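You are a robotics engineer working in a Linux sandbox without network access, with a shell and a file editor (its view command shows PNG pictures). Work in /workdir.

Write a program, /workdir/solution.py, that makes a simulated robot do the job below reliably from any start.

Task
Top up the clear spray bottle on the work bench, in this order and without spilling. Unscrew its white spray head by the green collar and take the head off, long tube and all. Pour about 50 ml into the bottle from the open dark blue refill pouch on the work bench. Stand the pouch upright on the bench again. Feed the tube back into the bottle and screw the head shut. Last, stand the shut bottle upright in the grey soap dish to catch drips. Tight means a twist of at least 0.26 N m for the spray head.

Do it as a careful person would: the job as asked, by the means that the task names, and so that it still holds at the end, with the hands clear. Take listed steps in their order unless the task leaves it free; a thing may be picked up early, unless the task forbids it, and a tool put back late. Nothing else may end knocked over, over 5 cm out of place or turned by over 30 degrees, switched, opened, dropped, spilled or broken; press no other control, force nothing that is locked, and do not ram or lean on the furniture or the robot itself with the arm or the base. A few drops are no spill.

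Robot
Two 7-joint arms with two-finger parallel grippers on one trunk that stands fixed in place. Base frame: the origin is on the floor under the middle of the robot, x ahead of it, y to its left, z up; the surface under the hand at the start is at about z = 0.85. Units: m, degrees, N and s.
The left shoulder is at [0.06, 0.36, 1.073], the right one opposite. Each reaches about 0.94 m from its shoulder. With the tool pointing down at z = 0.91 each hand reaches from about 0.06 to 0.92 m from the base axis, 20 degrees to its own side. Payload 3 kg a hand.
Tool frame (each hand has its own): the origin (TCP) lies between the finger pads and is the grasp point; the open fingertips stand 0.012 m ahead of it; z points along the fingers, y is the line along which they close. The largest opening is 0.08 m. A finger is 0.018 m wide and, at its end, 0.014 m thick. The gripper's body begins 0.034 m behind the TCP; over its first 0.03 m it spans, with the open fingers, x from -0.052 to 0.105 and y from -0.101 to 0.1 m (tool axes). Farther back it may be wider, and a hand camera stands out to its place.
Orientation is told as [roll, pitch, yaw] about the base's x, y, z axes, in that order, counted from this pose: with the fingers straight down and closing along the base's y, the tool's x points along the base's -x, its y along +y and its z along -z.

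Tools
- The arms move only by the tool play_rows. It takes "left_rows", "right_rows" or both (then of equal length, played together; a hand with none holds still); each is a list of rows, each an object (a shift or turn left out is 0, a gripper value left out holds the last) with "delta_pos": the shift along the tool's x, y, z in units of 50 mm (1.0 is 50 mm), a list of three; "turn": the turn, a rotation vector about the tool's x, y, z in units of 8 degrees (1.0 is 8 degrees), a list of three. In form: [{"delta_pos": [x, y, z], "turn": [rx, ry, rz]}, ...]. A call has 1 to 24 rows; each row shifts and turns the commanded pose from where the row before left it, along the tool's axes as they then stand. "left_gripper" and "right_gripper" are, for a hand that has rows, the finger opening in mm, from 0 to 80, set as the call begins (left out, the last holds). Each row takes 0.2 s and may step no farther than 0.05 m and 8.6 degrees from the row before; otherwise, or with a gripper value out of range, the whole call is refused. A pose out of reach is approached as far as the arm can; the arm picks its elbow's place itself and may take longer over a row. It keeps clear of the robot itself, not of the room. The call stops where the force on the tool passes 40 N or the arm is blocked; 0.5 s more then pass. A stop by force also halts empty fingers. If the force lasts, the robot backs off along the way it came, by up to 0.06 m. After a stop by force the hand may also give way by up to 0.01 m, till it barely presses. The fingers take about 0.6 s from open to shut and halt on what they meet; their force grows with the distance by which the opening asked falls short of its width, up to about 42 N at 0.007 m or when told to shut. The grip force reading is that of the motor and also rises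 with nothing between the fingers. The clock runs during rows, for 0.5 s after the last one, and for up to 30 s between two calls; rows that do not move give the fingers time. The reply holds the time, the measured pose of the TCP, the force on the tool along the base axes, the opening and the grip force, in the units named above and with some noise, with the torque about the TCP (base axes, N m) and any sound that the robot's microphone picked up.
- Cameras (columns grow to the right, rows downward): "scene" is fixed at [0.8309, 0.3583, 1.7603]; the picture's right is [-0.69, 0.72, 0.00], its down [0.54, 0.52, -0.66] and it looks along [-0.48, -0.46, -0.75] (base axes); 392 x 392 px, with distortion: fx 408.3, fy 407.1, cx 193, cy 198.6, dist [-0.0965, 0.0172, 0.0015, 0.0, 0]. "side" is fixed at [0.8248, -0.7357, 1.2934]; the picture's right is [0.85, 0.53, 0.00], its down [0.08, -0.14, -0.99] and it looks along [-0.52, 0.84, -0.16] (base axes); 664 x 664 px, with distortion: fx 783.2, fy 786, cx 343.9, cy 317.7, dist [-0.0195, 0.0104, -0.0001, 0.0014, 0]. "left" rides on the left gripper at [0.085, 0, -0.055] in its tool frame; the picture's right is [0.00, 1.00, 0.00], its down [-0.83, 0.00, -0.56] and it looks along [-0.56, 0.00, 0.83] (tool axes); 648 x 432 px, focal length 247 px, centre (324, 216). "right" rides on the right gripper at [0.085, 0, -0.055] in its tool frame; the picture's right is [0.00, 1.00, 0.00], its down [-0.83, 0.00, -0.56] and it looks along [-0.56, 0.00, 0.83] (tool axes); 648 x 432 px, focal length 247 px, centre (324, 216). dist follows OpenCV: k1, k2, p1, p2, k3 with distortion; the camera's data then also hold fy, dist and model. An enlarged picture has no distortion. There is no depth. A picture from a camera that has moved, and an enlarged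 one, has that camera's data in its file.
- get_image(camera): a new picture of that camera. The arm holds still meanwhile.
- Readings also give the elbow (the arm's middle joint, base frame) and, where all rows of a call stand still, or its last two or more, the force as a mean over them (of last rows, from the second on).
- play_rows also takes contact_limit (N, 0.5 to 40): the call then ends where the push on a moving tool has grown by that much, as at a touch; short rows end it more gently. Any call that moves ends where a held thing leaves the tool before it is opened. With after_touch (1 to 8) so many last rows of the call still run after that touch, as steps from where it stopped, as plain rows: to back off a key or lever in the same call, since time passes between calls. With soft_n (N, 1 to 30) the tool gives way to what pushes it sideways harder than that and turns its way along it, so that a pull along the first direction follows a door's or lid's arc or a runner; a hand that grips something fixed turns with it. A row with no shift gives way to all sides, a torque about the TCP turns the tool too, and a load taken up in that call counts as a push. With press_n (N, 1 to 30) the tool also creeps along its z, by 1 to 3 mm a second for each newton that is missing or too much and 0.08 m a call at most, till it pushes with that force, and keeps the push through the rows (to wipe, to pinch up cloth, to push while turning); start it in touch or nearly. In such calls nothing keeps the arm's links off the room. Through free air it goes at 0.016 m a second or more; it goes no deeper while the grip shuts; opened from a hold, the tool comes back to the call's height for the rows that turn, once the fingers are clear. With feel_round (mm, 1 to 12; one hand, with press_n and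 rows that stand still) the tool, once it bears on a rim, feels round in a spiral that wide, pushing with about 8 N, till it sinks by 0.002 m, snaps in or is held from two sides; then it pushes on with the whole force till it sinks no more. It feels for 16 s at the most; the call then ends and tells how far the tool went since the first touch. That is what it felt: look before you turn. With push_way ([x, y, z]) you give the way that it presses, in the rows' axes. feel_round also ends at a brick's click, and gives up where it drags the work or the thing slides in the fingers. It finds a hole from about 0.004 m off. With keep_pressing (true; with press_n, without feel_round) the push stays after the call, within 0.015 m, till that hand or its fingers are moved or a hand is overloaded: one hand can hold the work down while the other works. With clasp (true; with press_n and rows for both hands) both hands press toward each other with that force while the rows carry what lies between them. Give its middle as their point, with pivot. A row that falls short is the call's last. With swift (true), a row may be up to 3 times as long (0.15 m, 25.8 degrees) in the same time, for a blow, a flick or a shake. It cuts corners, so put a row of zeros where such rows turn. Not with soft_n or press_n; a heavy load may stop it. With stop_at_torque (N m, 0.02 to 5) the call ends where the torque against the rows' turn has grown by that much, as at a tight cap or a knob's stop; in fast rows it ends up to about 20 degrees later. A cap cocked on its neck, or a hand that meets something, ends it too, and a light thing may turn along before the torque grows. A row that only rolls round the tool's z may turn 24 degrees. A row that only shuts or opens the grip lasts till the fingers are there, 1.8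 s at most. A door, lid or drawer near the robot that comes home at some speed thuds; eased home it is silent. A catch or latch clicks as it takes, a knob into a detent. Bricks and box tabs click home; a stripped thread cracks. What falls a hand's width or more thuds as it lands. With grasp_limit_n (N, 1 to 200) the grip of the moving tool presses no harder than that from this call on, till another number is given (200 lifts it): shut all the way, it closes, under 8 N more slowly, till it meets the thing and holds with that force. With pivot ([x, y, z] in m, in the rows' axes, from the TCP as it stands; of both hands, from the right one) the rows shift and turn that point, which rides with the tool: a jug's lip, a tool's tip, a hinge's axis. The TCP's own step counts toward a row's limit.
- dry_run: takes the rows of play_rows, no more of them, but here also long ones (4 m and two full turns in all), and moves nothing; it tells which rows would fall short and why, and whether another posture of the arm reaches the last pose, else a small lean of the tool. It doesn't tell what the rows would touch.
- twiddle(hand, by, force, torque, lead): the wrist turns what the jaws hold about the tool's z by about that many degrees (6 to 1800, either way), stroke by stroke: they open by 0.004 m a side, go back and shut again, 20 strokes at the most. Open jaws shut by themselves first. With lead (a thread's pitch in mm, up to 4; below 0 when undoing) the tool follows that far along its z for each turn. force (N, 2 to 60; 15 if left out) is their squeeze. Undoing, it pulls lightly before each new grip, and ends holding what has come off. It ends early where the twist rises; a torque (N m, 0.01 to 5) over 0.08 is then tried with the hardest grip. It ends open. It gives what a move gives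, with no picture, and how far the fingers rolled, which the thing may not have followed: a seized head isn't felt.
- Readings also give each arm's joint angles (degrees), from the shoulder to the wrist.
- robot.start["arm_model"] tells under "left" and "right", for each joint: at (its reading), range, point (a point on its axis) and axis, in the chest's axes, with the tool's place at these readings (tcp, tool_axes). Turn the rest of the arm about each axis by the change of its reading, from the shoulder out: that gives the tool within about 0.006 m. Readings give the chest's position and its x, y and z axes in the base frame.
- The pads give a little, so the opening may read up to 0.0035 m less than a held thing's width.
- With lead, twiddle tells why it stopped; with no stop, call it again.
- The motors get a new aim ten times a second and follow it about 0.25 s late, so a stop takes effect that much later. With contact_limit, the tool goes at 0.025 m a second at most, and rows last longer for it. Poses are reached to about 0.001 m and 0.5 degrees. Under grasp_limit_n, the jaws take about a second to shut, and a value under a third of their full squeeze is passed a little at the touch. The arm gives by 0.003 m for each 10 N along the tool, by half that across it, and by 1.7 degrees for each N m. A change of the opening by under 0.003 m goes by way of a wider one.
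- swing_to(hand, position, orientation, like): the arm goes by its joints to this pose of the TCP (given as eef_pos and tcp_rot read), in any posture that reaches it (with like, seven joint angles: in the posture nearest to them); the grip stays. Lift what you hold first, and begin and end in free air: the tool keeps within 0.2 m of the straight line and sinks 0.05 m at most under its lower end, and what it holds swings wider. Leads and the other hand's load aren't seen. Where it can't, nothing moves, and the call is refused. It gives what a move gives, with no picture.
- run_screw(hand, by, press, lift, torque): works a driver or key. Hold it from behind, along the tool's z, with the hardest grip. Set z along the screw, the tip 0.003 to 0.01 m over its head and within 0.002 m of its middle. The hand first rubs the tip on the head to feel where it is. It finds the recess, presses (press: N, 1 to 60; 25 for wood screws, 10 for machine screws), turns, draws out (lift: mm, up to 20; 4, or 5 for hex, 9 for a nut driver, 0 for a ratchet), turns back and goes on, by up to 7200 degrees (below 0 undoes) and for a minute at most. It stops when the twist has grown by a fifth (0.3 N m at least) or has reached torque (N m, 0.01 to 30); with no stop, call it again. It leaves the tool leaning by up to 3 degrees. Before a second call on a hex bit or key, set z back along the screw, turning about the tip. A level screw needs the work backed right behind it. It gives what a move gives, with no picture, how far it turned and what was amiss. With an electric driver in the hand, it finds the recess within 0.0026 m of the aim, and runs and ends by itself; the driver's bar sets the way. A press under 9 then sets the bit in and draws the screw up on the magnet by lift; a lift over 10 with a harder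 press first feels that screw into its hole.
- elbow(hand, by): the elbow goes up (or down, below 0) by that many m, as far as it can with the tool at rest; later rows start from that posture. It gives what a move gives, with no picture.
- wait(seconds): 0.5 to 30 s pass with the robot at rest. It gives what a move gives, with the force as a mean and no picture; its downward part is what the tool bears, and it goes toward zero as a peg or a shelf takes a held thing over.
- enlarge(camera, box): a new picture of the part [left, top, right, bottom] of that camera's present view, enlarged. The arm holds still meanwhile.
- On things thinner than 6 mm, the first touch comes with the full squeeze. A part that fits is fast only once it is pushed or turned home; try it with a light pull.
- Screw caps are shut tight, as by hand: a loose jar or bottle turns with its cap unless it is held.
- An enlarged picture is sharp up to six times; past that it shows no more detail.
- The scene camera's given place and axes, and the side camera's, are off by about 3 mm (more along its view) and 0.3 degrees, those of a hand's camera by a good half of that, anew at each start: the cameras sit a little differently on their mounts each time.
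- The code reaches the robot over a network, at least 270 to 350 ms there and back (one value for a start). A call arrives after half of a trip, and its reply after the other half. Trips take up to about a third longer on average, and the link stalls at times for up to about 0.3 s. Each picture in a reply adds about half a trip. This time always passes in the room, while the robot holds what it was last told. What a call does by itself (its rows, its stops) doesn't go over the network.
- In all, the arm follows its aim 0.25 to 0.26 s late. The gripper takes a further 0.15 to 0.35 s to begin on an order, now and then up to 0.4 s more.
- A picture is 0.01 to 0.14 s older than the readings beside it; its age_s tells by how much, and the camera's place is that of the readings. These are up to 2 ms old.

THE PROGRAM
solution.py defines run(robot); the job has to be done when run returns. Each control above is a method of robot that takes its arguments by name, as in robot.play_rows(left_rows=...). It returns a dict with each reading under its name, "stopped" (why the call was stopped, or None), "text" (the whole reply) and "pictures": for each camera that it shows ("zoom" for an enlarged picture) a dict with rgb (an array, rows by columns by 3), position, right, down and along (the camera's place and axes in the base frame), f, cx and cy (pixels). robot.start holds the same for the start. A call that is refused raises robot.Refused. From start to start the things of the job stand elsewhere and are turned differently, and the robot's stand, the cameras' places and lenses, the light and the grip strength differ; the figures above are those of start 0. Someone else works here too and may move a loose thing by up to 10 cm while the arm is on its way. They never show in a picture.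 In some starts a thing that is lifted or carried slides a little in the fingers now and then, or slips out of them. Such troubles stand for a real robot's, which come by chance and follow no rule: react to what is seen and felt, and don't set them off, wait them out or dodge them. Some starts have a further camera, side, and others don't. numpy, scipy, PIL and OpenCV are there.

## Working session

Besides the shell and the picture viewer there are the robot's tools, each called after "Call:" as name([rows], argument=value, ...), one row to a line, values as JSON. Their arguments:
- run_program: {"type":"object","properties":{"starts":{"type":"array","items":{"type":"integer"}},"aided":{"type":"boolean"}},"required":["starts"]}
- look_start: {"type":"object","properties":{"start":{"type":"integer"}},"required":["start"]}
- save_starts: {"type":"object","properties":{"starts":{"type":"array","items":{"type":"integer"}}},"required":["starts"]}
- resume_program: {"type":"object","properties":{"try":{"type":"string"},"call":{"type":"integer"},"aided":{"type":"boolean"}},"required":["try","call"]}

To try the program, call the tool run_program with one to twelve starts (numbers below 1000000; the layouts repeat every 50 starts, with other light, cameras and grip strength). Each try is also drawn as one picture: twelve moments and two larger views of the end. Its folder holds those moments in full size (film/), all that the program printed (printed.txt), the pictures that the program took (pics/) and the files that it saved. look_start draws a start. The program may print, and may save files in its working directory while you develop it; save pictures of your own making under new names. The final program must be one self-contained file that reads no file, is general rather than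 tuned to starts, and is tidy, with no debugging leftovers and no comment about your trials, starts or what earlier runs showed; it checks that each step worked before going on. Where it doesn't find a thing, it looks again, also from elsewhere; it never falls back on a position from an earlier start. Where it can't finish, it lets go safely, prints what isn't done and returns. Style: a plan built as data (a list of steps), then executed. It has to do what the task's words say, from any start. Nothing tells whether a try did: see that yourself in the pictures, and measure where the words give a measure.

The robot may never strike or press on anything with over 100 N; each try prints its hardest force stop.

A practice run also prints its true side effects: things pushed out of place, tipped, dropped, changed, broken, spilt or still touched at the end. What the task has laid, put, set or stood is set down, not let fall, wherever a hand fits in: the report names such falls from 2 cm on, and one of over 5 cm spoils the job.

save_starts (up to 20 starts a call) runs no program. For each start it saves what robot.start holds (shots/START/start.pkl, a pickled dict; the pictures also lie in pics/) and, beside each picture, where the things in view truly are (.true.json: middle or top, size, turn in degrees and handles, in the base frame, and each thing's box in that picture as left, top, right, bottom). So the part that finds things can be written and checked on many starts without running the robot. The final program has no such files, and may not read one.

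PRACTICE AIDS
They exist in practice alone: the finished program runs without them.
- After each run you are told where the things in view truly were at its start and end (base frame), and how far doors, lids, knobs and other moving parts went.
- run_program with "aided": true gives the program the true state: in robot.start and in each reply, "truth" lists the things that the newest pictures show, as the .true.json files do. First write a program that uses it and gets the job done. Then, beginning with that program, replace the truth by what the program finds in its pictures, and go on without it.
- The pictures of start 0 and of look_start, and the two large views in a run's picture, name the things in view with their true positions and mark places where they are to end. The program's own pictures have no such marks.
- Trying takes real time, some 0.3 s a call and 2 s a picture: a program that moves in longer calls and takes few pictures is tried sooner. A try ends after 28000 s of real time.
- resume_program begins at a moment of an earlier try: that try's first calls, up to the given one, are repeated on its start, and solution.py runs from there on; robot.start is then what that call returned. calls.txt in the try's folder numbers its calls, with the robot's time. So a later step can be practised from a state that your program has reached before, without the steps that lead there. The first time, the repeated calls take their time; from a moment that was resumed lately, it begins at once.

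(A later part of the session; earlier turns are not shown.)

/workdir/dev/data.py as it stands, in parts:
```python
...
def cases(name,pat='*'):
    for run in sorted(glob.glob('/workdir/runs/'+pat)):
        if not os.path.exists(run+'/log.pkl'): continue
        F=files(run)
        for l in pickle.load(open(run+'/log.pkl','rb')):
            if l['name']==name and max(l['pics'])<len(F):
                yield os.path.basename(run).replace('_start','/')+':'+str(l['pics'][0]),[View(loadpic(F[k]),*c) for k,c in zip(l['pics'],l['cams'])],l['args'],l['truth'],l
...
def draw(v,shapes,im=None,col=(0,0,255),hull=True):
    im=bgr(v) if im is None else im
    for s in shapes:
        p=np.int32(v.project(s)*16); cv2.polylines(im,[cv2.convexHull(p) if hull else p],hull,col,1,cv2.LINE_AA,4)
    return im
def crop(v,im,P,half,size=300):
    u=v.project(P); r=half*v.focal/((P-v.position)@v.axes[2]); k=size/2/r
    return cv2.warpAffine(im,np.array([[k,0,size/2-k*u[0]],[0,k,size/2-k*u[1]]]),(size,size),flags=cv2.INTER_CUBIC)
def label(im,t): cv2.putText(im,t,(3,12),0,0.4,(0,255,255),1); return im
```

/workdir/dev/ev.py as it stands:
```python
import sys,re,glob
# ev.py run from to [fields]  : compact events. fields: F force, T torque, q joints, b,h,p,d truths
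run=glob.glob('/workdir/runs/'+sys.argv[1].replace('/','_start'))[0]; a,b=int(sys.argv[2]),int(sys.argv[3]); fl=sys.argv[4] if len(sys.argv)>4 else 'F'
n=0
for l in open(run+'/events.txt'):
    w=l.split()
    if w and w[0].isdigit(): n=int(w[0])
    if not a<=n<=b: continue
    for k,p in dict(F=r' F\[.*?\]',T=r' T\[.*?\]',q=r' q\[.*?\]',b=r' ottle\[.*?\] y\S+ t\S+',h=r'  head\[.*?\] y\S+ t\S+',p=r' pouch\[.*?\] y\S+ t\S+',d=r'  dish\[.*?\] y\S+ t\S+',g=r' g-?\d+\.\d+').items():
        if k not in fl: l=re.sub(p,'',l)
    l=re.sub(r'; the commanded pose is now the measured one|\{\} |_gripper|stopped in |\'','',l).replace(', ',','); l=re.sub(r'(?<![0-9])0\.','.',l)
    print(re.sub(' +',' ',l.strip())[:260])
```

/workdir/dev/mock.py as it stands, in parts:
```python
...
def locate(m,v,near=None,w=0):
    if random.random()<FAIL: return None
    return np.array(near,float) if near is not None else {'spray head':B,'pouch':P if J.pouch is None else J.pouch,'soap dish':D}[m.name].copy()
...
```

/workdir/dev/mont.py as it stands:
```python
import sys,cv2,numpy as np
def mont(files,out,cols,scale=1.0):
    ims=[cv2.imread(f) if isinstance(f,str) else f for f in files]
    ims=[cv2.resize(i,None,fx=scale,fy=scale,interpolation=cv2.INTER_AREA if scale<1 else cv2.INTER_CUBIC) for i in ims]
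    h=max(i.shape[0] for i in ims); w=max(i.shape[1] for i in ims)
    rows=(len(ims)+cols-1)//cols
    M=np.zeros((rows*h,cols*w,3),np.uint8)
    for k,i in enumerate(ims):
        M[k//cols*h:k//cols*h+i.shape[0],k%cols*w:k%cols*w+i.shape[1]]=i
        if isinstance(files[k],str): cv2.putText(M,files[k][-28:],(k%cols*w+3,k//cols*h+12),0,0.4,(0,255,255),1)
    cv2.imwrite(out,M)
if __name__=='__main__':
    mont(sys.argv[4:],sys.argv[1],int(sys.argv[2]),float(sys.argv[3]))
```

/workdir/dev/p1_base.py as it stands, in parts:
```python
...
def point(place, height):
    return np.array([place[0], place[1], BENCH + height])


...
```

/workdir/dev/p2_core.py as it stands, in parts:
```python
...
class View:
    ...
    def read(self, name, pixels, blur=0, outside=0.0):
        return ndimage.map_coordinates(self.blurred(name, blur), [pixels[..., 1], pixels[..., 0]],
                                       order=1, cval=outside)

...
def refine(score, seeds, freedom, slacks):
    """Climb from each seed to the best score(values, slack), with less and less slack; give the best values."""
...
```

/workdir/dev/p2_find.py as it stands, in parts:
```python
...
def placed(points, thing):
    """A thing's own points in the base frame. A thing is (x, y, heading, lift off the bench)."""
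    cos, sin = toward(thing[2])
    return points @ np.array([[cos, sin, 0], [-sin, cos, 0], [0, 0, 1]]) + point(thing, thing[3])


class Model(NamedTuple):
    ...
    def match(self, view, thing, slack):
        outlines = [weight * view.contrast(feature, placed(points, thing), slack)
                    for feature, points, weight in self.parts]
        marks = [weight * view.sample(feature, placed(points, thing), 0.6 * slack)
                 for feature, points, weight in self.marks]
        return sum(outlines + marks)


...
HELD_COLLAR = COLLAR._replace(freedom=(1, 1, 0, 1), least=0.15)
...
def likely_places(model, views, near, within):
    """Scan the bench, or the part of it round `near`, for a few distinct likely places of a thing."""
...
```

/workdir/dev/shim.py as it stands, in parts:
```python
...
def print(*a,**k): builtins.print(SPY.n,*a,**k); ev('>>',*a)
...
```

```bash
cd /workdir; python3 dev/slides.py '026*' | cut -c1-400; python3 dev/ev.py 026/35 180 216 FTbh | cut -c1-270
```

```text
026_start16: 
026_start24: 352L:head slid 12 t3; 
026_start25: 326:head MOVED [-1.  1. 81.] 0deg; 327:head MOVED [-121.  -39.  101.] 35deg; 
026_start32: 
026_start33: 135R:pouch slid 13 t0; 197:head MOVED [  8.   2. -16.] -11deg; 
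026_start34: 
026_start35: 15R:pouch slid 11 t0; 205:head MOVED [  3.  -3. -15.] -22deg; 209:ottle MOVED [ 5. -7.  0.] 1deg; 209:head MOVED [ 6. -9.  1.] 3deg; 
026_start36: 
026_start38: 
026_start39: 
/026_start5: 
/026_start7: 
180 388.9 {right: 34,grasp_limit_n: 200} R [.352,-.4625,1.0816] F[.2,.3,.1] T[.01,-.02,.0] w.0338 | ottle[.451,.056,.969] y-90.0 t0 head[.414,.313,1.055] y-91.0 t0
181 390.9 R [.3381,-.5415,1.0804] F[.3,-.5,-.6] T[-.01,.02,.0] w.0338 | ottle[.451,.056,.969] y-90.0 t0 head[.414,.313,1.055] y-91.0 t0
SEE pouch [46] [.3597,-.4087,76.453,.0] .48 err [-2.3,2.3] -3
== park_pouch 182
== regain_head 182
== feed_tube 182
183 396.1 L [.4194,.2397,1.3456] F[-.5,-.8,-1.1] T[.01,-.01,.0] w.0319 | ottle[.451,.056,.969] y-90.0 t0 head[.422,.246,1.272] y-69.0 t0
184 400.5 L [.4453,.0545,1.3451] F[1.2,-.1,-.4] T[.0,.0,-.02] w.0319 | ottle[.451,.056,.969] y-90.0 t0 head[.442,.06,1.271] y-11.0 t0
185 405.7 R [.4891,-.0118,1.111] F[.5,.3,.5] T[.0,.01,-.06] w.0338 | ottle[.451,.056,.969] y-90.0 t0 head[.442,.059,1.271] y-11.0 t0
187 409.0 R [.4085,-.0119,1.11] F[-.7,.2,.1] T[-.02,.0,.0] w.0338 | ottle[.451,.056,.969] y-90.0 t0 head[.441,.059,1.271] y-11.0 t0
SEE neck [47,48] [.4515,.0568,739.9298,.0] .23 err [.5,.8] 110
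SEE tip [47,48] [.4475,.0593,739.9298,.278] .39 err [-3.5,3.3] 110
189 414.4 {contact_limit: 2} L [.4491,.0516,1.2845] F[.4,-1.5,-.2] T[-.01,-.02,.04] w.0319 | ottle[.451,.056,.969] y-90.0 t0 head[.445,.057,1.211] y-11.0 t0
190 418.4 L [.4515,.0573,1.14] F[-.2,.2,-.8] T[-.03,.0,.03] w.0319 | ottle[.451,.056,.969] y-90.0 t0 head[.448,.063,1.066] y-11.0 t0
== seat_collar 190
191 419.8 R [.4098,-.0123,1.1101] F[.8,-.1,-.1] T[.0,.04,.01] w.0338 | ottle[.451,.056,.969] y-90.0 t0 head[.448,.063,1.065] y-11.0 t0
193 423.1 R [.491,-.0121,1.1103] F[.3,.1,.0] T[.0,.02,-.01] w.0338 | ottle[.451,.056,.969] y-90.0 t0 head[.447,.063,1.065] y-11.0 t0
SEE neck [49,50] [.4515,.0567,739.9298,.0] .26 err [.5,.7] 110
SEE held [49,50] [.4472,.0633,.0,.0583] .23 err [-.8,.3] 11
195 426.5 R [.4502,-.0244,1.0824] F[-.2,.1,.1] T[-.01,.0,-.02] w.0338 | ottle[.451,.056,.969] y-90.0 t0 head[.447,.063,1.065] y-11.0 t0
196 428.3 {right: 80} R [.4507,-.0232,.9601] F[.2,.0,-.1] T[-.03,.02,-.01] w.0795 | ottle[.451,.056,.969] y-90.0 t0 head[.447,.063,1.065] y-11.0 t0
197 430.7 {right: 80} R [.4502,.0397,.9591] F[-.4,.0,.2] T[.02,.01,.0] w.0795 | ottle[.451,.056,.969] y-90.0 t0 head[.447,.063,1.065] y-11.0 t0
198 433.1 {right: 0,grasp_limit_n: 35} R [.4503,.0397,.9591] F[.2,.9,.3] T[.0,.02,-.03] w.0501 | ottle[.45,.056,.969] y-90.0 t0 head[.447,.063,1.065] y-11.0 t0
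199 435.9 L [.4548,.0518,1.1095] F[.4,-.1,-.6] T[-.01,.03,.04] w.0319 | ottle[.45,.056,.969] y-90.0 t0 head[.451,.057,1.036] y-11.0 t0
200 439.2 {contact_limit: 2.5} L [.4555,.0508,1.0932] F[-.7,.3,2.0] T[.0,-.02,-.01] w.0319 STOP row 12 (left hand): the force on the tool changed by as much as was asked; the commanded pose now lies on the rows line,as far along as the tool got | ottle[.45,.05
== screw_shut 200
201 444.6 {stop_at_torque: .18} L [.4459,.0522,1.0927] F[-.9,-.1,-.8] T[.0,.01,-.01] w.0319 R [.4518,.0401,.9591] F[.8,.8,.3] T[-.03,.07,.04] w.0501 | ottle[.45,.056,.969] y-85.0 t0 head[.451,.057,1.019] y-91.0 t0
202 wait L F[-.33,-.37,-.35] T[.01,.02,-.01] R F[.54,.62,-.03] T[-.03,.03,-.06]
203 wait L F[-.09,-.13,-.26] T[.0,.0,-.01] R F[.51,.32,.27] T[-.01,.02,.01]
204 448.6 {left: 48,grasp_limit_n: 200} L [.4464,.0519,1.0929] F[2.3,-1.6,.7] T[-.01,-.01,-.03] w.0476 | ottle[.449,.058,.97] y-85.0 t2 head[.446,.061,1.019] y-93.0 t0
205 450.6 L [.5023,.1083,1.0939] F[.5,.6,.3] T[.01,.01,.02] w.0476 | ottle[.45,.058,.97] y-85.0 t2 head[.449,.058,1.004] y-115.0 t2
206 453.9 R [.4418,.0422,.9597] F[.4,.5,3.8] T[.18,-.11,-.03] w.0501 | ottle[.45,.057,.97] y-120.0 t1 head[.45,.058,1.004] y-150.0 t1
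207 457.3 L [.4046,.1223,1.083] F[1.1,.1,.1] T[.03,.06,-.04] w.0476 | ottle[.45,.057,.97] y-120.0 t1 head[.45,.057,1.004] y-150.0 t1
SEE collar [51] [.4518,.0563,624.7297,.0032] .44 err [1.8,-.7] 55
209 460.7 {left: 48} L [.4481,.0582,1.083] F[-8.2,8.0,2.5] T[-.02,.04,-.41] w.048 | ottle[.455,.05,.97] y-119.0 t4 head[.456,.048,1.005] y-147.0 t4
210 462.8 {left: 0,grasp_limit_n: 200} L [.4483,.0571,1.0834] F[-7.9,7.1,.9] T[.07,-.02,-.31] w.0295 | ottle[.454,.051,.971] y-119.0 t5 head[.455,.048,1.005] y-146.0 t5
211 464.4 {stop_at_torque: .18} L [.4509,.0579,1.0833] F[1.0,-1.3,-.2] T[-.11,.08,-.04] w.0295 R [.4461,.0379,.9596] F[.3,-.2,1.8] T[-.02,.03,-.01] w.0506 STOP row 4 (right hand): the torque grew by the amount asked | ottle[.454,.051,.971] y-117.0 t5 head[.456
212 wait L F[-.04,-.86,.38] T[-.07,.0,.01] R F[.09,.2,.86] T[-.04,.02,-.01]
213 wait L F[-.16,-.34,-.02] T[-.07,.0,.01] R F[-.08,-.18,.33] T[-.12,.0,.0]
214 468.9 L [.4497,.0601,1.0833] F[-2.0,2.8,1.4] T[-.07,.03,.03] w.0295 R [.4472,.0379,.9593] F[.3,-2.5,3.7] T[.42,.31,-.09] w.0506 | ottle[.455,.051,.971] y-114.0 t4 head[.455,.049,1.005] y-156.0 t4
215 wait L F[-1.33,3.1,1.94] T[-.11,-.03,.03] R F[-.32,-3.31,3.96] T[.27,.32,-.08]
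216 wait L F[-1.5,3.07,2.12] T[-.11,.01,.01] R F[-.14,-3.17,4.07] T[.3,.3,-.09]
```

```bash
cd /workdir; cat > dev/t_held.py <<'E'
exec(open('/workdir/dev/data.py').read())
out=[]
for n,V,a,T,l in cases('held','02*'):
    locate(HELD_COLLAR,V,*a); r,s=locate.last; H=T['spray head']; e=1000*(r[3]-(H['centre'][2]-0.999))
    print(n,'%.1f s%.2f prior %.0f t%d'%(e,s,1000*(a[0][3]-(H['centre'][2]-0.999)),H['tilt']),end=' | ')
    for v in V: out.append((-abs(e),label(crop(v,draw(v,[placed(HELD_COLLAR.parts[0][1],r)]),point(r,0.229+r[3]),0.04,250),n+' %.1f'%e)))
mont([o[1] for o in sorted(out,key=lambda o:o[0])[:12]],'/workdir/tmp/held.png',6)
E
python3 dev/t_held.py
```

```text
020/0:52 3.0 s0.43 prior -1 t0 | 020/1:52 2.1 s0.43 prior -0 t0 | 020/12:53 -117.4 s0.19 prior -42 t62 | 020/12:63 -32.8 s0.12 prior -34 t54 | 020/12:73 -108.8 s0.18 prior -43 t62 | 020/12:83 -115.5 s0.19 prior -42 t61 | 020/12:93 -32.7 s0.12 prior -33 t54 | 020/12:103 -32.9 s0.12 prior -34 t54 | 020/16:55 1.9 s0.44 prior -1 t0 | 020/18:55 2.3 s0.43 prior -1 t0 | 020/2:52 0.4 s0.43 prior -2 t0 | 020/20:52 1.3 s0.41 prior -0 t0 | 020/23:59 1.0 s0.41 prior 1 t2 | 020/25:70 0.7 s0.46 prior -0 t0 | 020/37:52 2.9 s0.42 prior -1 t0 | 021/12:14 1.1 s0.46 prior -0 t2 | 024/10:55 0.8 s0.42 prior -0 t0 | 024/11:55 1.0 s0.43 prior -2 t0 | 024/12:49 1.4 s0.41 prior -1 t0 | 024/13:49 2.1 s0.44 prior -0 t0 | 024/14:52 2.1 s0.41 prior -2 t0 | 024/15:52 1.3 s0.44 prior -1 t0 | 024/18:74 2.3 s0.44 prior 2 t2 | 024/3:49 0.7 s0.41 prior 0 t0 | 024/4:52 1.3 s0.45 prior 11 t0 | 024/6:52 1.9 s0.45 prior -1 t0 | 024/8:52 1.3 s0.44 prior -1 t0 | 024/9:52 1.2 s0.42 prior -1 t0 | 025/17:55 1.5 s0.42 prior -1 t0 | 025/19:51 -0.2 s0.41 prior -1 t2 | 025/21:55 0.8 s0.45 prior -1 t0 | 025/22:57 1.9 s0.45 prior 1 t0 | 025/26:52 1.5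 s0.45 prior -1 t0 | 025/27:52 2.2 s0.39 prior -1 t0 | 025/28:50 2.1 s0.44 prior -2 t0 | 025/29:52 0.5 s0.43 prior -1 t0 | 025/30:65 1.2 s0.39 prior -1 t0 | 025/31:54 2.5 s0.38 prior -2 t0 | 025/9:60 1.4 s0.45 prior -0 t0 | 026/16:55 1.3 s0.41 prior -3 t0 | 026/24:52 1.9 s0.44 prior -2 t0 | 026/25:56 0.6 s0.44 prior -1 t0 | 026/25:62 0.5 s0.43 prior -2 t0 | 026/25:68 1.3 s0.43 prior -1 t0 | 026/25:74 0.8 s0.46 prior -2 t0 | 026/25:80 0.6 s0.45 prior -2 t0 | 026/25:86 1.0 s0.42 prior -2 t0 | 026/32:49 0.8 s0.38 prior -2 t1 | 026/34:52 1.6 s0.44 prior -3 t0 | 026/35:49 -7.7 s0.23 prior -5 t0 | 026/36:52 1.4 s0.45 prior -3 t0 | 026/38:52 0.2 s0.43 prior -2 t0 | 026/39:52 1.3 s0.43 prior -5 t1 | 026/5:55 1.2 s0.42 prior -2 t0 | 026/7:54 1.1 s0.47 prior -3 t1 | 
```

View /workdir/tmp/held.png

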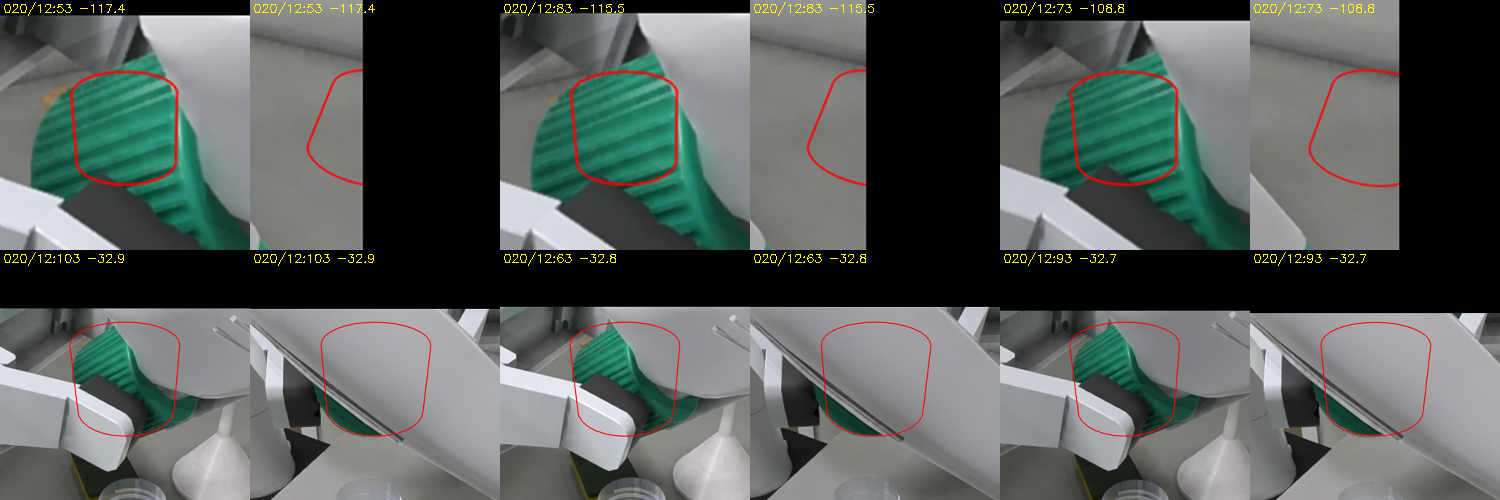

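```bash
cd /workdir; cat > tmp/t.py <<'E'
exec(open('/workdir/dev/data.py').read())
out=[]
for pat in('026_start35','026_start39','024_start4'):
  for n,V,a,T,l in cases('held',pat):
    locate(HELD_COLLAR,V,*a); r,s=locate.last; H=T['spray head']; tr=np.r_[H['centre'][:2],0,H['centre'][2]-0.999]
    print(n,[round(float(np.mean([HELD_COLLAR.match(v,tr+[0,0,0,d/1000],0.0007) for v in V])),2) for d in range(-10,6,1)])
    for sl in (0.005,0.002):
        x=refine(lambda t,s:np.mean([HELD_COLLAR.match(v,t,s) for v in V]),[a[0]],HELD_COLLAR.freedom,(sl,)); print(sl,(x-tr)*1000)
    print([ (p-tr)*1000 for p in likely_places(HELD_COLLAR,V,*a)])
    for v in V: out.append(cv2.resize(label(draw(v,[placed(HELD_COLLAR.parts[0][1],r)]),n),None,fx=.7,fy=.7))
mont(out,'/workdir/tmp/held.png',2)
E
python3 tmp/t.py
```

```text
026/35:49 [0.11, 0.14, 0.2, 0.19, 0.17, 0.17, 0.2, 0.18, 0.17, 0.17, 0.2, 0.28, 0.29, 0.21, 0.17, 0.16]
0.005 [-0.2  0.7  0.  -5.7]
0.002 [-0.6  0.   0.   0.9]
[array([0.3, 9.3, 0. , 2.5]), array([ 0.3, -5.7,  0. , 10.5]), array([6.3, 3.3, 0. , 2.5]), array([-5.7,  3.3,  0. ,  2.5]), array([-5.7, 15.3,  0. ,  2.5]), array([  6.3, -11.7,   0. ,  10.5])]
026/39:52 [0.12, 0.18, 0.22, 0.19, 0.2, 0.21, 0.19, 0.19, 0.19, 0.2, 0.23, 0.32, 0.33, 0.23, 0.19, 0.17]
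0.005 [-0.1  0.8  0.  -3.7]
0.002 [ 0.   0.9  0.  -7.1]
[array([1.5, 9.6, 0. , 3. ]), array([4.5, 0.6, 0. , 3. ]), array([ 1.5, -8.4,  0. , 11. ]), array([-4.5, 15.6,  0. ,  3. ]), array([-4.5,  0.6,  0. ,  3. ]), array([ 10.5, -14.4,   0. ,  11. ])]
024/4:52 [0.12, 0.1, 0.08, 0.08, 0.07, 0.07, 0.08, 0.08, 0.09, 0.1, 0.13, 0.19, 0.24, 0.19, 0.12, 0.1]
0.005 [-1.2  0.1  0.  -2.2]
0.002 [-1.3  0.2  0.   1.1]
[array([  7.4, -18.3,   0. ,  11.3]), array([ 1.4, -0.3,  0. , -4.7]), array([ 4.4, -9.3,  0. ,  3.3]), array([ -1.6,   8.7,   0. , -12.7]), array([-4.6, -6.3,  0. ,  3.3]), array([-7.6,  2.7,  0. , -4.7])]
```

View /workdir/tmp/held.png

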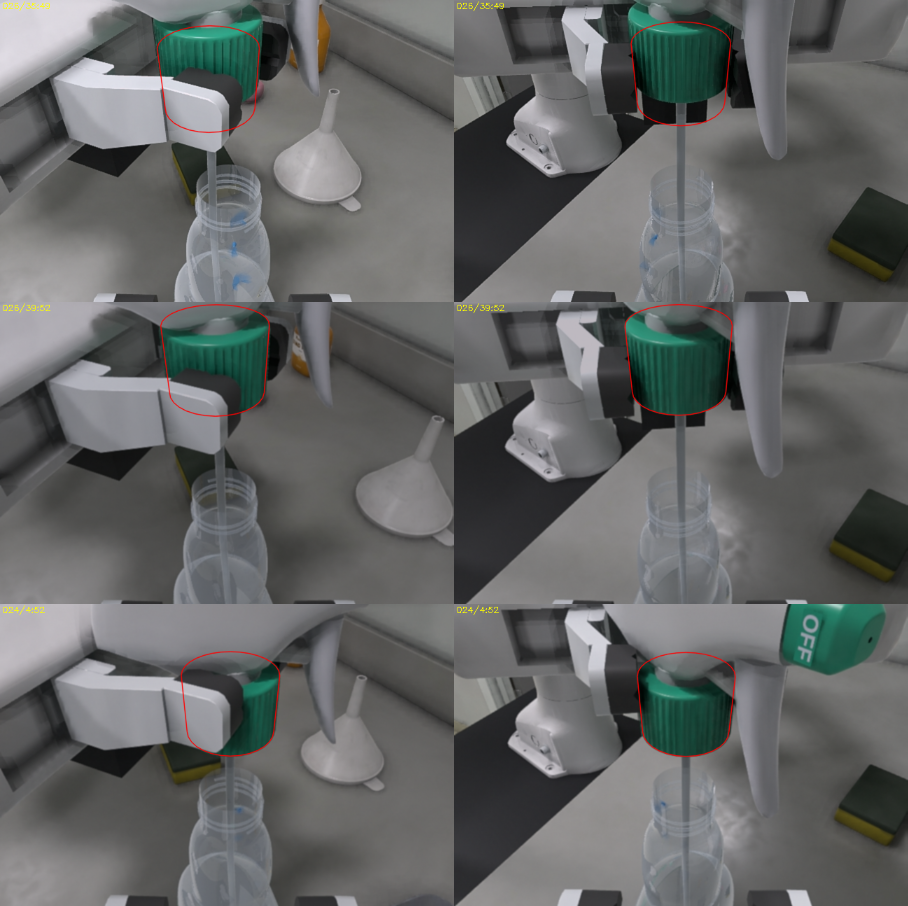

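```bash
cd /workdir; for s in 35 25; do python3 dev/ev.py 026/$s 0 130 Fb | awk '/== unscrew/{f=1} /== take_head/{f=0} f' | grep -B1 -A4 "contact_limit: 10" | sed -E 's/ w[.0-9]+//g; s/STOP row ([0-9]+).*\|/STOP \1/' | cut -c1-200; done
```

```text
49 106.5 {stop_at_torque: .8} L [.4485,.0509,1.0794] F[.3,-1.8,4.5] R [.4387,.0333,.9608] F[-.4,1.8,3.0] | ottle[.448,.05,.969] y-119.0 t0
50 108.5 {contact_limit: 10} L [.449,.0511,1.0807] F[.0,-1.4,-.7] STOP 6 ottle[.449,.05,.97] y-120.0 t0
51 109.9 L [.4479,.0507,1.0811] F[2.0,-.7,-1.7] | ottle[.448,.051,.971] y-120.0 t0
52 111.5 {left: 48,grasp_limit_n: 200} L [.447,.0515,1.0805] F[.3,.0,.1] | ottle[.449,.05,.97] y-120.0 t0
53 113.5 L [.4003,.1161,1.0808] F[-.4,.3,.4] | ottle[.449,.05,.97] y-120.0 t0
54 116.4 R [.4494,.0321,.9619] F[-.7,-.5,-1.2] | ottle[.45,.052,.97] y-90.0 t0
--
91 199.2 {stop_at_torque: .8} L [.4494,.0533,1.0831] F[-1.0,-.5,8.9] R [.4392,.0359,.9594] F[1.3,-.6,-2.6] | ottle[.449,.053,.969] y-120.0 t0
92 201.6 {contact_limit: 10} L [.4495,.0535,1.0892] F[1.2,.8,-1.6] STOP 8 ottle[.45,.054,.975] y-120.0 t0
93 203.6 L [.4493,.0527,1.0852] F[.3,3.3,10.5] | ottle[.449,.053,.972] y-120.0 t0
94 205.2 {left: 48,grasp_limit_n: 200} L [.4482,.0516,1.0809] F[.9,-1.1,-.7] | ottle[.45,.054,.975] y-120.0 t1
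95 207.2 L [.4013,.117,1.0814] F[.2,.0,.2] | ottle[.45,.054,.975] y-120.0 t0
96 210.8 R [.4489,.0355,.9634] F[-.7,.2,-1.1] | ottle[.449,.055,.974] y-90.0 t0
--
101 222.7 {stop_at_torque: .8} L [.4482,.0469,1.0827] F[5.9,-1.8,.0] R [.4402,.0361,.9633] F[-6.3,2.8,-1.6] | ottle[.449,.053,.974] y-119.0 t2
102 227.1 {contact_limit: 10} L [.4476,.0478,1.1121] F[-.8,.0,-.6] | ottle[.452,.052,.974] y-120.0 t2
51 119.2 {stop_at_torque: .8} L [.4517,.0502,1.0795] F[-2.0,.6,3.9] R [.442,.0328,.961] F[1.6,-2.2,-.6] | ottle[.451,.049,.969] y-119.0 t1
52 121.4 {contact_limit: 10} L [.4515,.0497,1.0837] F[-1.5,1.1,-1.4] STOP 7 ottle[.452,.05,.973] y-119.0 
53 123.1 L [.4528,.049,1.0813] F[-2.3,3.0,3.2] | ottle[.452,.049,.971] y-119.0 t1
54 124.5 {left: 48,grasp_limit_n: 200} L [.4538,.0488,1.0799] F[-.2,-.2,-.2] | ottle[.452,.05,.973] y-119.0 t0
55 126.8 L [.4074,.1156,1.0791] F[.6,.8,.1] | ottle[.452,.05,.973] y-119.0 t0
56 129.7 R [.4506,.0313,.9637] F[.4,.4,-1.4] | ottle[.451,.05,.972] y-89.0 t0
--
93 213.5 {stop_at_torque: .8} L [.4515,.0492,1.0839] F[2.1,-1.7,8.1] R [.4431,.0343,.9615] F[-3.4,-.5,3.6] | ottle[.451,.049,.969] y-118.0 t0
94 215.9 {contact_limit: 10} L [.451,.0495,1.0851] F[2.1,.6,-1.0] STOP 8 ottle[.452,.05,.97] y-119.0 t0
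95 217.6 L [.4515,.049,1.0843] F[.4,1.4,2.8] | ottle[.452,.05,.97] y-119.0 t0
96 219.2 {left: 48,grasp_limit_n: 200} L [.4513,.0487,1.084] F[.5,-.1,.3] | ottle[.452,.05,.971] y-119.0 t3
97 221.3 L [.4064,.1138,1.0846] F[.2,.2,.1] | ottle[.451,.05,.97] y-119.0 t3
98 224.2 R [.4524,.0321,.9636] F[-.7,.0,-.5] | ottle[.452,.049,.972] y-89.0 t2
--
103 236.1 {stop_at_torque: .8} L [.4539,.041,1.0853] F[2.1,.6,-.6] R [.447,.0336,.9634] F[-2.7,.9,-.5] | ottle[.455,.048,.972] y-119.0 t3
104 240.5 {contact_limit: 10} L [.4527,.0401,1.1143] F[-.3,-1.2,-.1] | ottle[.456,.048,.972] y-119.0 t3
```

```bash
cd /workdir/dev; wc -l p*.py; cat p1_base.py p2_core.py
```

```text
   99 p1_base.py
  131 p2_core.py
  274 p2_find.py
  132 p3_rig.py
  732 p4_job.py
  532 p4_old.py
 1900 total
"""Top up a spray bottle from a refill pouch with a two-armed robot.

Units are metres, degrees and newtons, and heights count from the bench top.
A hand's pose is [x, y, z, heading, dip]: the fingers point along the heading,
tipped down by the dip, and close along a level line. The job is the list PLAN
at the end of this file.
"""
from itertools import product
from typing import NamedTuple

import cv2
import numpy as np
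from numpy.linalg import norm
from scipy import ndimage, optimize
from scipy.spatial.transform import Rotation

BENCH = 0.85
UP = np.array([0.0, 0.0, 1.0])

# The spray bottle and its head.
COLLAR_HEIGHT = 0.229
MOUTH_HEIGHT = 0.238
TUBE_LENGTH = 0.217        # from the collar's middle
TUBE_BEND = 0.008          # of the tip, toward the nozzle
TUBE_CLEAR = MOUTH_HEIGHT + TUBE_LENGTH + 0.04
THREAD_PITCH = 0.0032
THREAD_LENGTH = 0.004      # how far the head rises until it is loose

# The pouch: distances from its middle toward its mouth, and heights.
POUCH_LIP = np.array([0.063, 0.0, 0.2345])
POUR_PINCH = (-0.043, 0.232)
LIFT_PINCH = 0.235

DISH_FLOOR = 0.009
ELBOW_HEIGHT = 0.52

# Paces, as shares of the longest row that the robot takes.
FREE, CARRY, CLOSE, CREEP = 0.9, 0.45, 0.22, 0.04

HANDS = ("left", "right")
OTHER = {"left": "right", "right": "left"}
INWARD = {"left": -90.0, "right": 90.0}


class Setback(Exception):
    """A step did not work."""


# ---------------------------------------------------------------- geometry

def toward(heading):
    """The level unit vector (x, y) of a heading."""
    return np.array([np.cos(np.radians(heading)), np.sin(np.radians(heading))])


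def heading_of(vector):
    return np.degrees(np.arctan2(vector[1], vector[0]))


def wrap(angle, period=360.0):
    return (angle + period / 2) % period - period / 2


def point(place, height):
    return np.array([place[0], place[1], BENCH + height])


def tool_axes(heading, dip):
    along = np.r_[toward(heading) * np.cos(np.radians(dip)), -np.sin(np.radians(dip))]
    across = np.r_[toward(heading - 90), 0.0]
    return np.column_stack([np.cross(across, along), across, along])


def pose(place, height, heading, dip=0.0, back=0.0):
    """A hand's pose over a place, or `back` short of it."""
    return np.r_[point(place[:2] - back * toward(heading), height), heading, dip]


def shifted(start, by=(0.0, 0.0), up=0.0):
    return start + np.r_[by, up, 0.0, 0.0]


def at_height(start, height):
    return shifted(start, up=BENCH + height - start[2])


def aloft(start):
    """A pose raised, if need be, until the whole hand is above the spray head."""
    return at_height(start, max(start[2] - BENCH, 0.31 + 0.09 * abs(np.cos(np.radians(start[4])))))


def arc(start, centre, angle, rise=0.0):
    """The poses of a hand that swings round an upright axis."""
    reach = start[:2] - centre[:2]
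    return [np.r_[centre[:2] + norm(reach) * toward(heading_of(reach) + share * angle),
                  start[2] + share * rise, start[3] + share * angle, start[4]]
            for share in np.linspace(0, 1, 17)[1:]]


# ---------------------------------------------------------------- pictures

def ramp(value, low, high):
    return np.clip((value - low) / (high - low), 0, 1)


class View:
    """One picture with its camera, and maps of what its pixels look like."""

    def __init__(self, picture, balance, offset):
        self.axes = np.array([picture["right"], picture["down"], picture["along"]])
        self.position = picture["position"] + offset @ self.axes
        self.focal = picture["f"]
        self.centre = np.array([picture["cx"], picture["cy"]]) - 0.5
        self.rgb = cv2.GaussianBlur(np.float32(picture["rgb"] * balance), (0, 0), 0.6)
        self.maps = {}

    def feature(self, name):
        hue, saturation, value = cv2.split(cv2.cvtColor(self.rgb + 0.03, cv2.COLOR_RGB2HSV))
        if name == "light":
            return np.log(self.rgb[..., 0] + 0.1)
        if name == "dark":
            return ramp(value, 0.75, 0.35)
        if name == "green":
            return ramp(abs(hue - 160), 28, 16) * ramp(saturation, 0.15, 0.6)
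        if name == "blue":
            return ramp(abs(hue - 204), 20, 12) * ramp(saturation, 0.1, 0.35)
        if name == "line":
            light = self.blurred("light", 0)
            width = 2 * round(self.focal / 100) + 3
            return ramp(cv2.morphologyEx(light, cv2.MORPH_TOPHAT, np.ones((width, width))), 0.05, 0.6)
        if name == "bare":
            levels = cv2.GaussianBlur(np.log(self.rgb + 0.1), (0, 0), 0.8)
            edges = np.hypot(*np.gradient(levels, axis=(0, 1))).max(axis=2) > 0.03
            busy = cv2.morphologyEx(np.uint8(edges | (saturation > 0.3)), cv2.MORPH_CLOSE, np.ones((11, 11)))
            patches = ndimage.label(busy == 0)[0]
            return np.float32((busy == 0) & (np.bincount(patches.ravel())[patches] > 5000))
        # Clear plastic and the grey dish are a shade bluer than the bench and the walls.
        tint = cv2.GaussianBlur(self.rgb[..., 2] - self.rgb[..., 0], (0, 0), 0.8)
        if name == "clear":
            return ramp(tint - np.median(tint), -0.03, 0.17)
        ground = cv2.medianBlur(np.uint8(255 * ramp(tint, -0.2, 0.2)), 121) / 255 * 0.4 - 0.2
        return np.float32(ramp((tint - ground) / value, 0.015, 0.075) * ramp(saturation, 0.3, 0.2))

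    def blurred(self, name, blur):
        if (name, blur) not in self.maps:
            self.maps[name, blur] = (cv2.GaussianBlur(self.blurred(name, 0), (0, 0), blur)
                                     if blur else self.feature(name))
        return self.maps[name, blur]

    def project(self, points):
        local = (points - self.position) @ self.axes.T
        return self.centre + self.focal * local[..., :2] / np.maximum(local[..., 2:], 0.01)

    def pixels(self, length, at):
        """Roughly how many pixels a length covers at a point, and at least one."""
        count = length * self.focal / max((at - self.position) @ self.axes[2], 0.05)
        return 2 ** (round(2 * np.log2(np.clip(count, 1, 45))) / 2)

    def read(self, name, pixels, blur=0, outside=0.0):
        return ndimage.map_coordinates(self.blurred(name, blur), [pixels[..., 1], pixels[..., 0]],
                                       order=1, cval=outside)

    def sample(self, name, points, slack):
        """The mean of a feature over a set of points, or over each of many sets."""
        blur = self.pixels(slack, points.reshape(-1, 3).mean(axis=0))
        return self.read(name, self.project(points), blur).mean(axis=-1)

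    def contrast(self, name, shape, slack):
        """How much more of a feature lies inside a convex shape's outline than outside, all round."""
        reach = self.pixels(slack, shape[0])
        corners = cv2.convexHull(np.float32(self.project(shape)))[:, 0]
        sides = np.roll(corners, -1, axis=0) - corners
        lengths = norm(sides, axis=1) + 1e-6
        ends = np.cumsum(lengths)
        along = (np.arange(120) + 0.5) / 120 * ends[-1]
        side = np.searchsorted(ends, along)
        ahead = (sides / lengths[:, None])[side]
        spots = corners[side] + ahead * (along - (ends - lengths)[side])[:, None]
        out = reach * ahead[:, ::-1] * [1, -1]
        inner, outer = self.read(name, np.stack([spots - out, spots + out]), 0.6 * reach, np.nan)
        return np.nan_to_num(inner - outer).mean()


def refine(score, seeds, freedom, slacks):
    """Climb from each seed to the best score(values, slack), with less and less slack; give the best values."""
    def climb(values):
        for slack in slacks:
            steps = slack * np.diag(freedom)[np.flatnonzero(freedom)]
            simplex = np.vstack([np.zeros(len(steps)), np.eye(len(steps))])
            best = optimize.minimize(
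                lambda change: -score(values + change @ steps, slack), simplex[0], method="Nelder-Mead",
                options={"initial_simplex": simplex, "xatol": 0.06, "fatol": 1, "maxfev": 250})
            values = values + best.x @ steps
        return values

    return max(map(climb, seeds), key=lambda values: score(values, slacks[-1]))


# The corners of a wide open finger's dark pad, in the tool's axes.
PAD = np.array([[5, 51.4, 12.4], [5, 40.8, 12.4], [-7, 40.2, 12], [-13, 42, -2.9],
                [-13, 50.3, -3.5], [5, 51.4, -2.5]]) / 1000


class Camera:
    """A hand's camera: its colour cast and its true seat, both taken from its first picture."""

    def __init__(self, picture, tool, axes):
        self.balance = 1 / np.median(picture["rgb"].reshape(-1, 3), axis=0)
        in_tool = {key: axes.T @ picture[key] for key in ("right", "down", "along")}
        in_tool["position"] = axes.T @ (picture["position"] - tool)
        self.mount = View({**picture, **in_tool}, self.balance, np.zeros(3))

        def score(offset, slack):
            return sum(self.mount.contrast("dark", pad - offset @ self.mount.axes, slack)
                       for pad in (PAD, PAD * [1, -1, 1]))

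        self.offset = refine(score, [np.zeros(3)], (1, 1, 1), (0.0015, 0.0005))

    def view(self, picture):
        return View(picture, self.balance, self.offset)

    def box(self, at, span):
        """The part of the picture that shows `span` to all sides of a point in the tool's axes."""
        size = np.array(self.mount.rgb.shape[1::-1])
        depth = max((at - self.mount.position) @ self.mount.axes[2], 0.05)
        half = size / 2 * np.clip(2 * span * self.mount.focal / depth / size[1], 1 / 6, 0.9)
        middle = np.clip(self.mount.project(at), half, size - half)
        return [int(edge) for edge in np.r_[middle - half, middle + half]]
```

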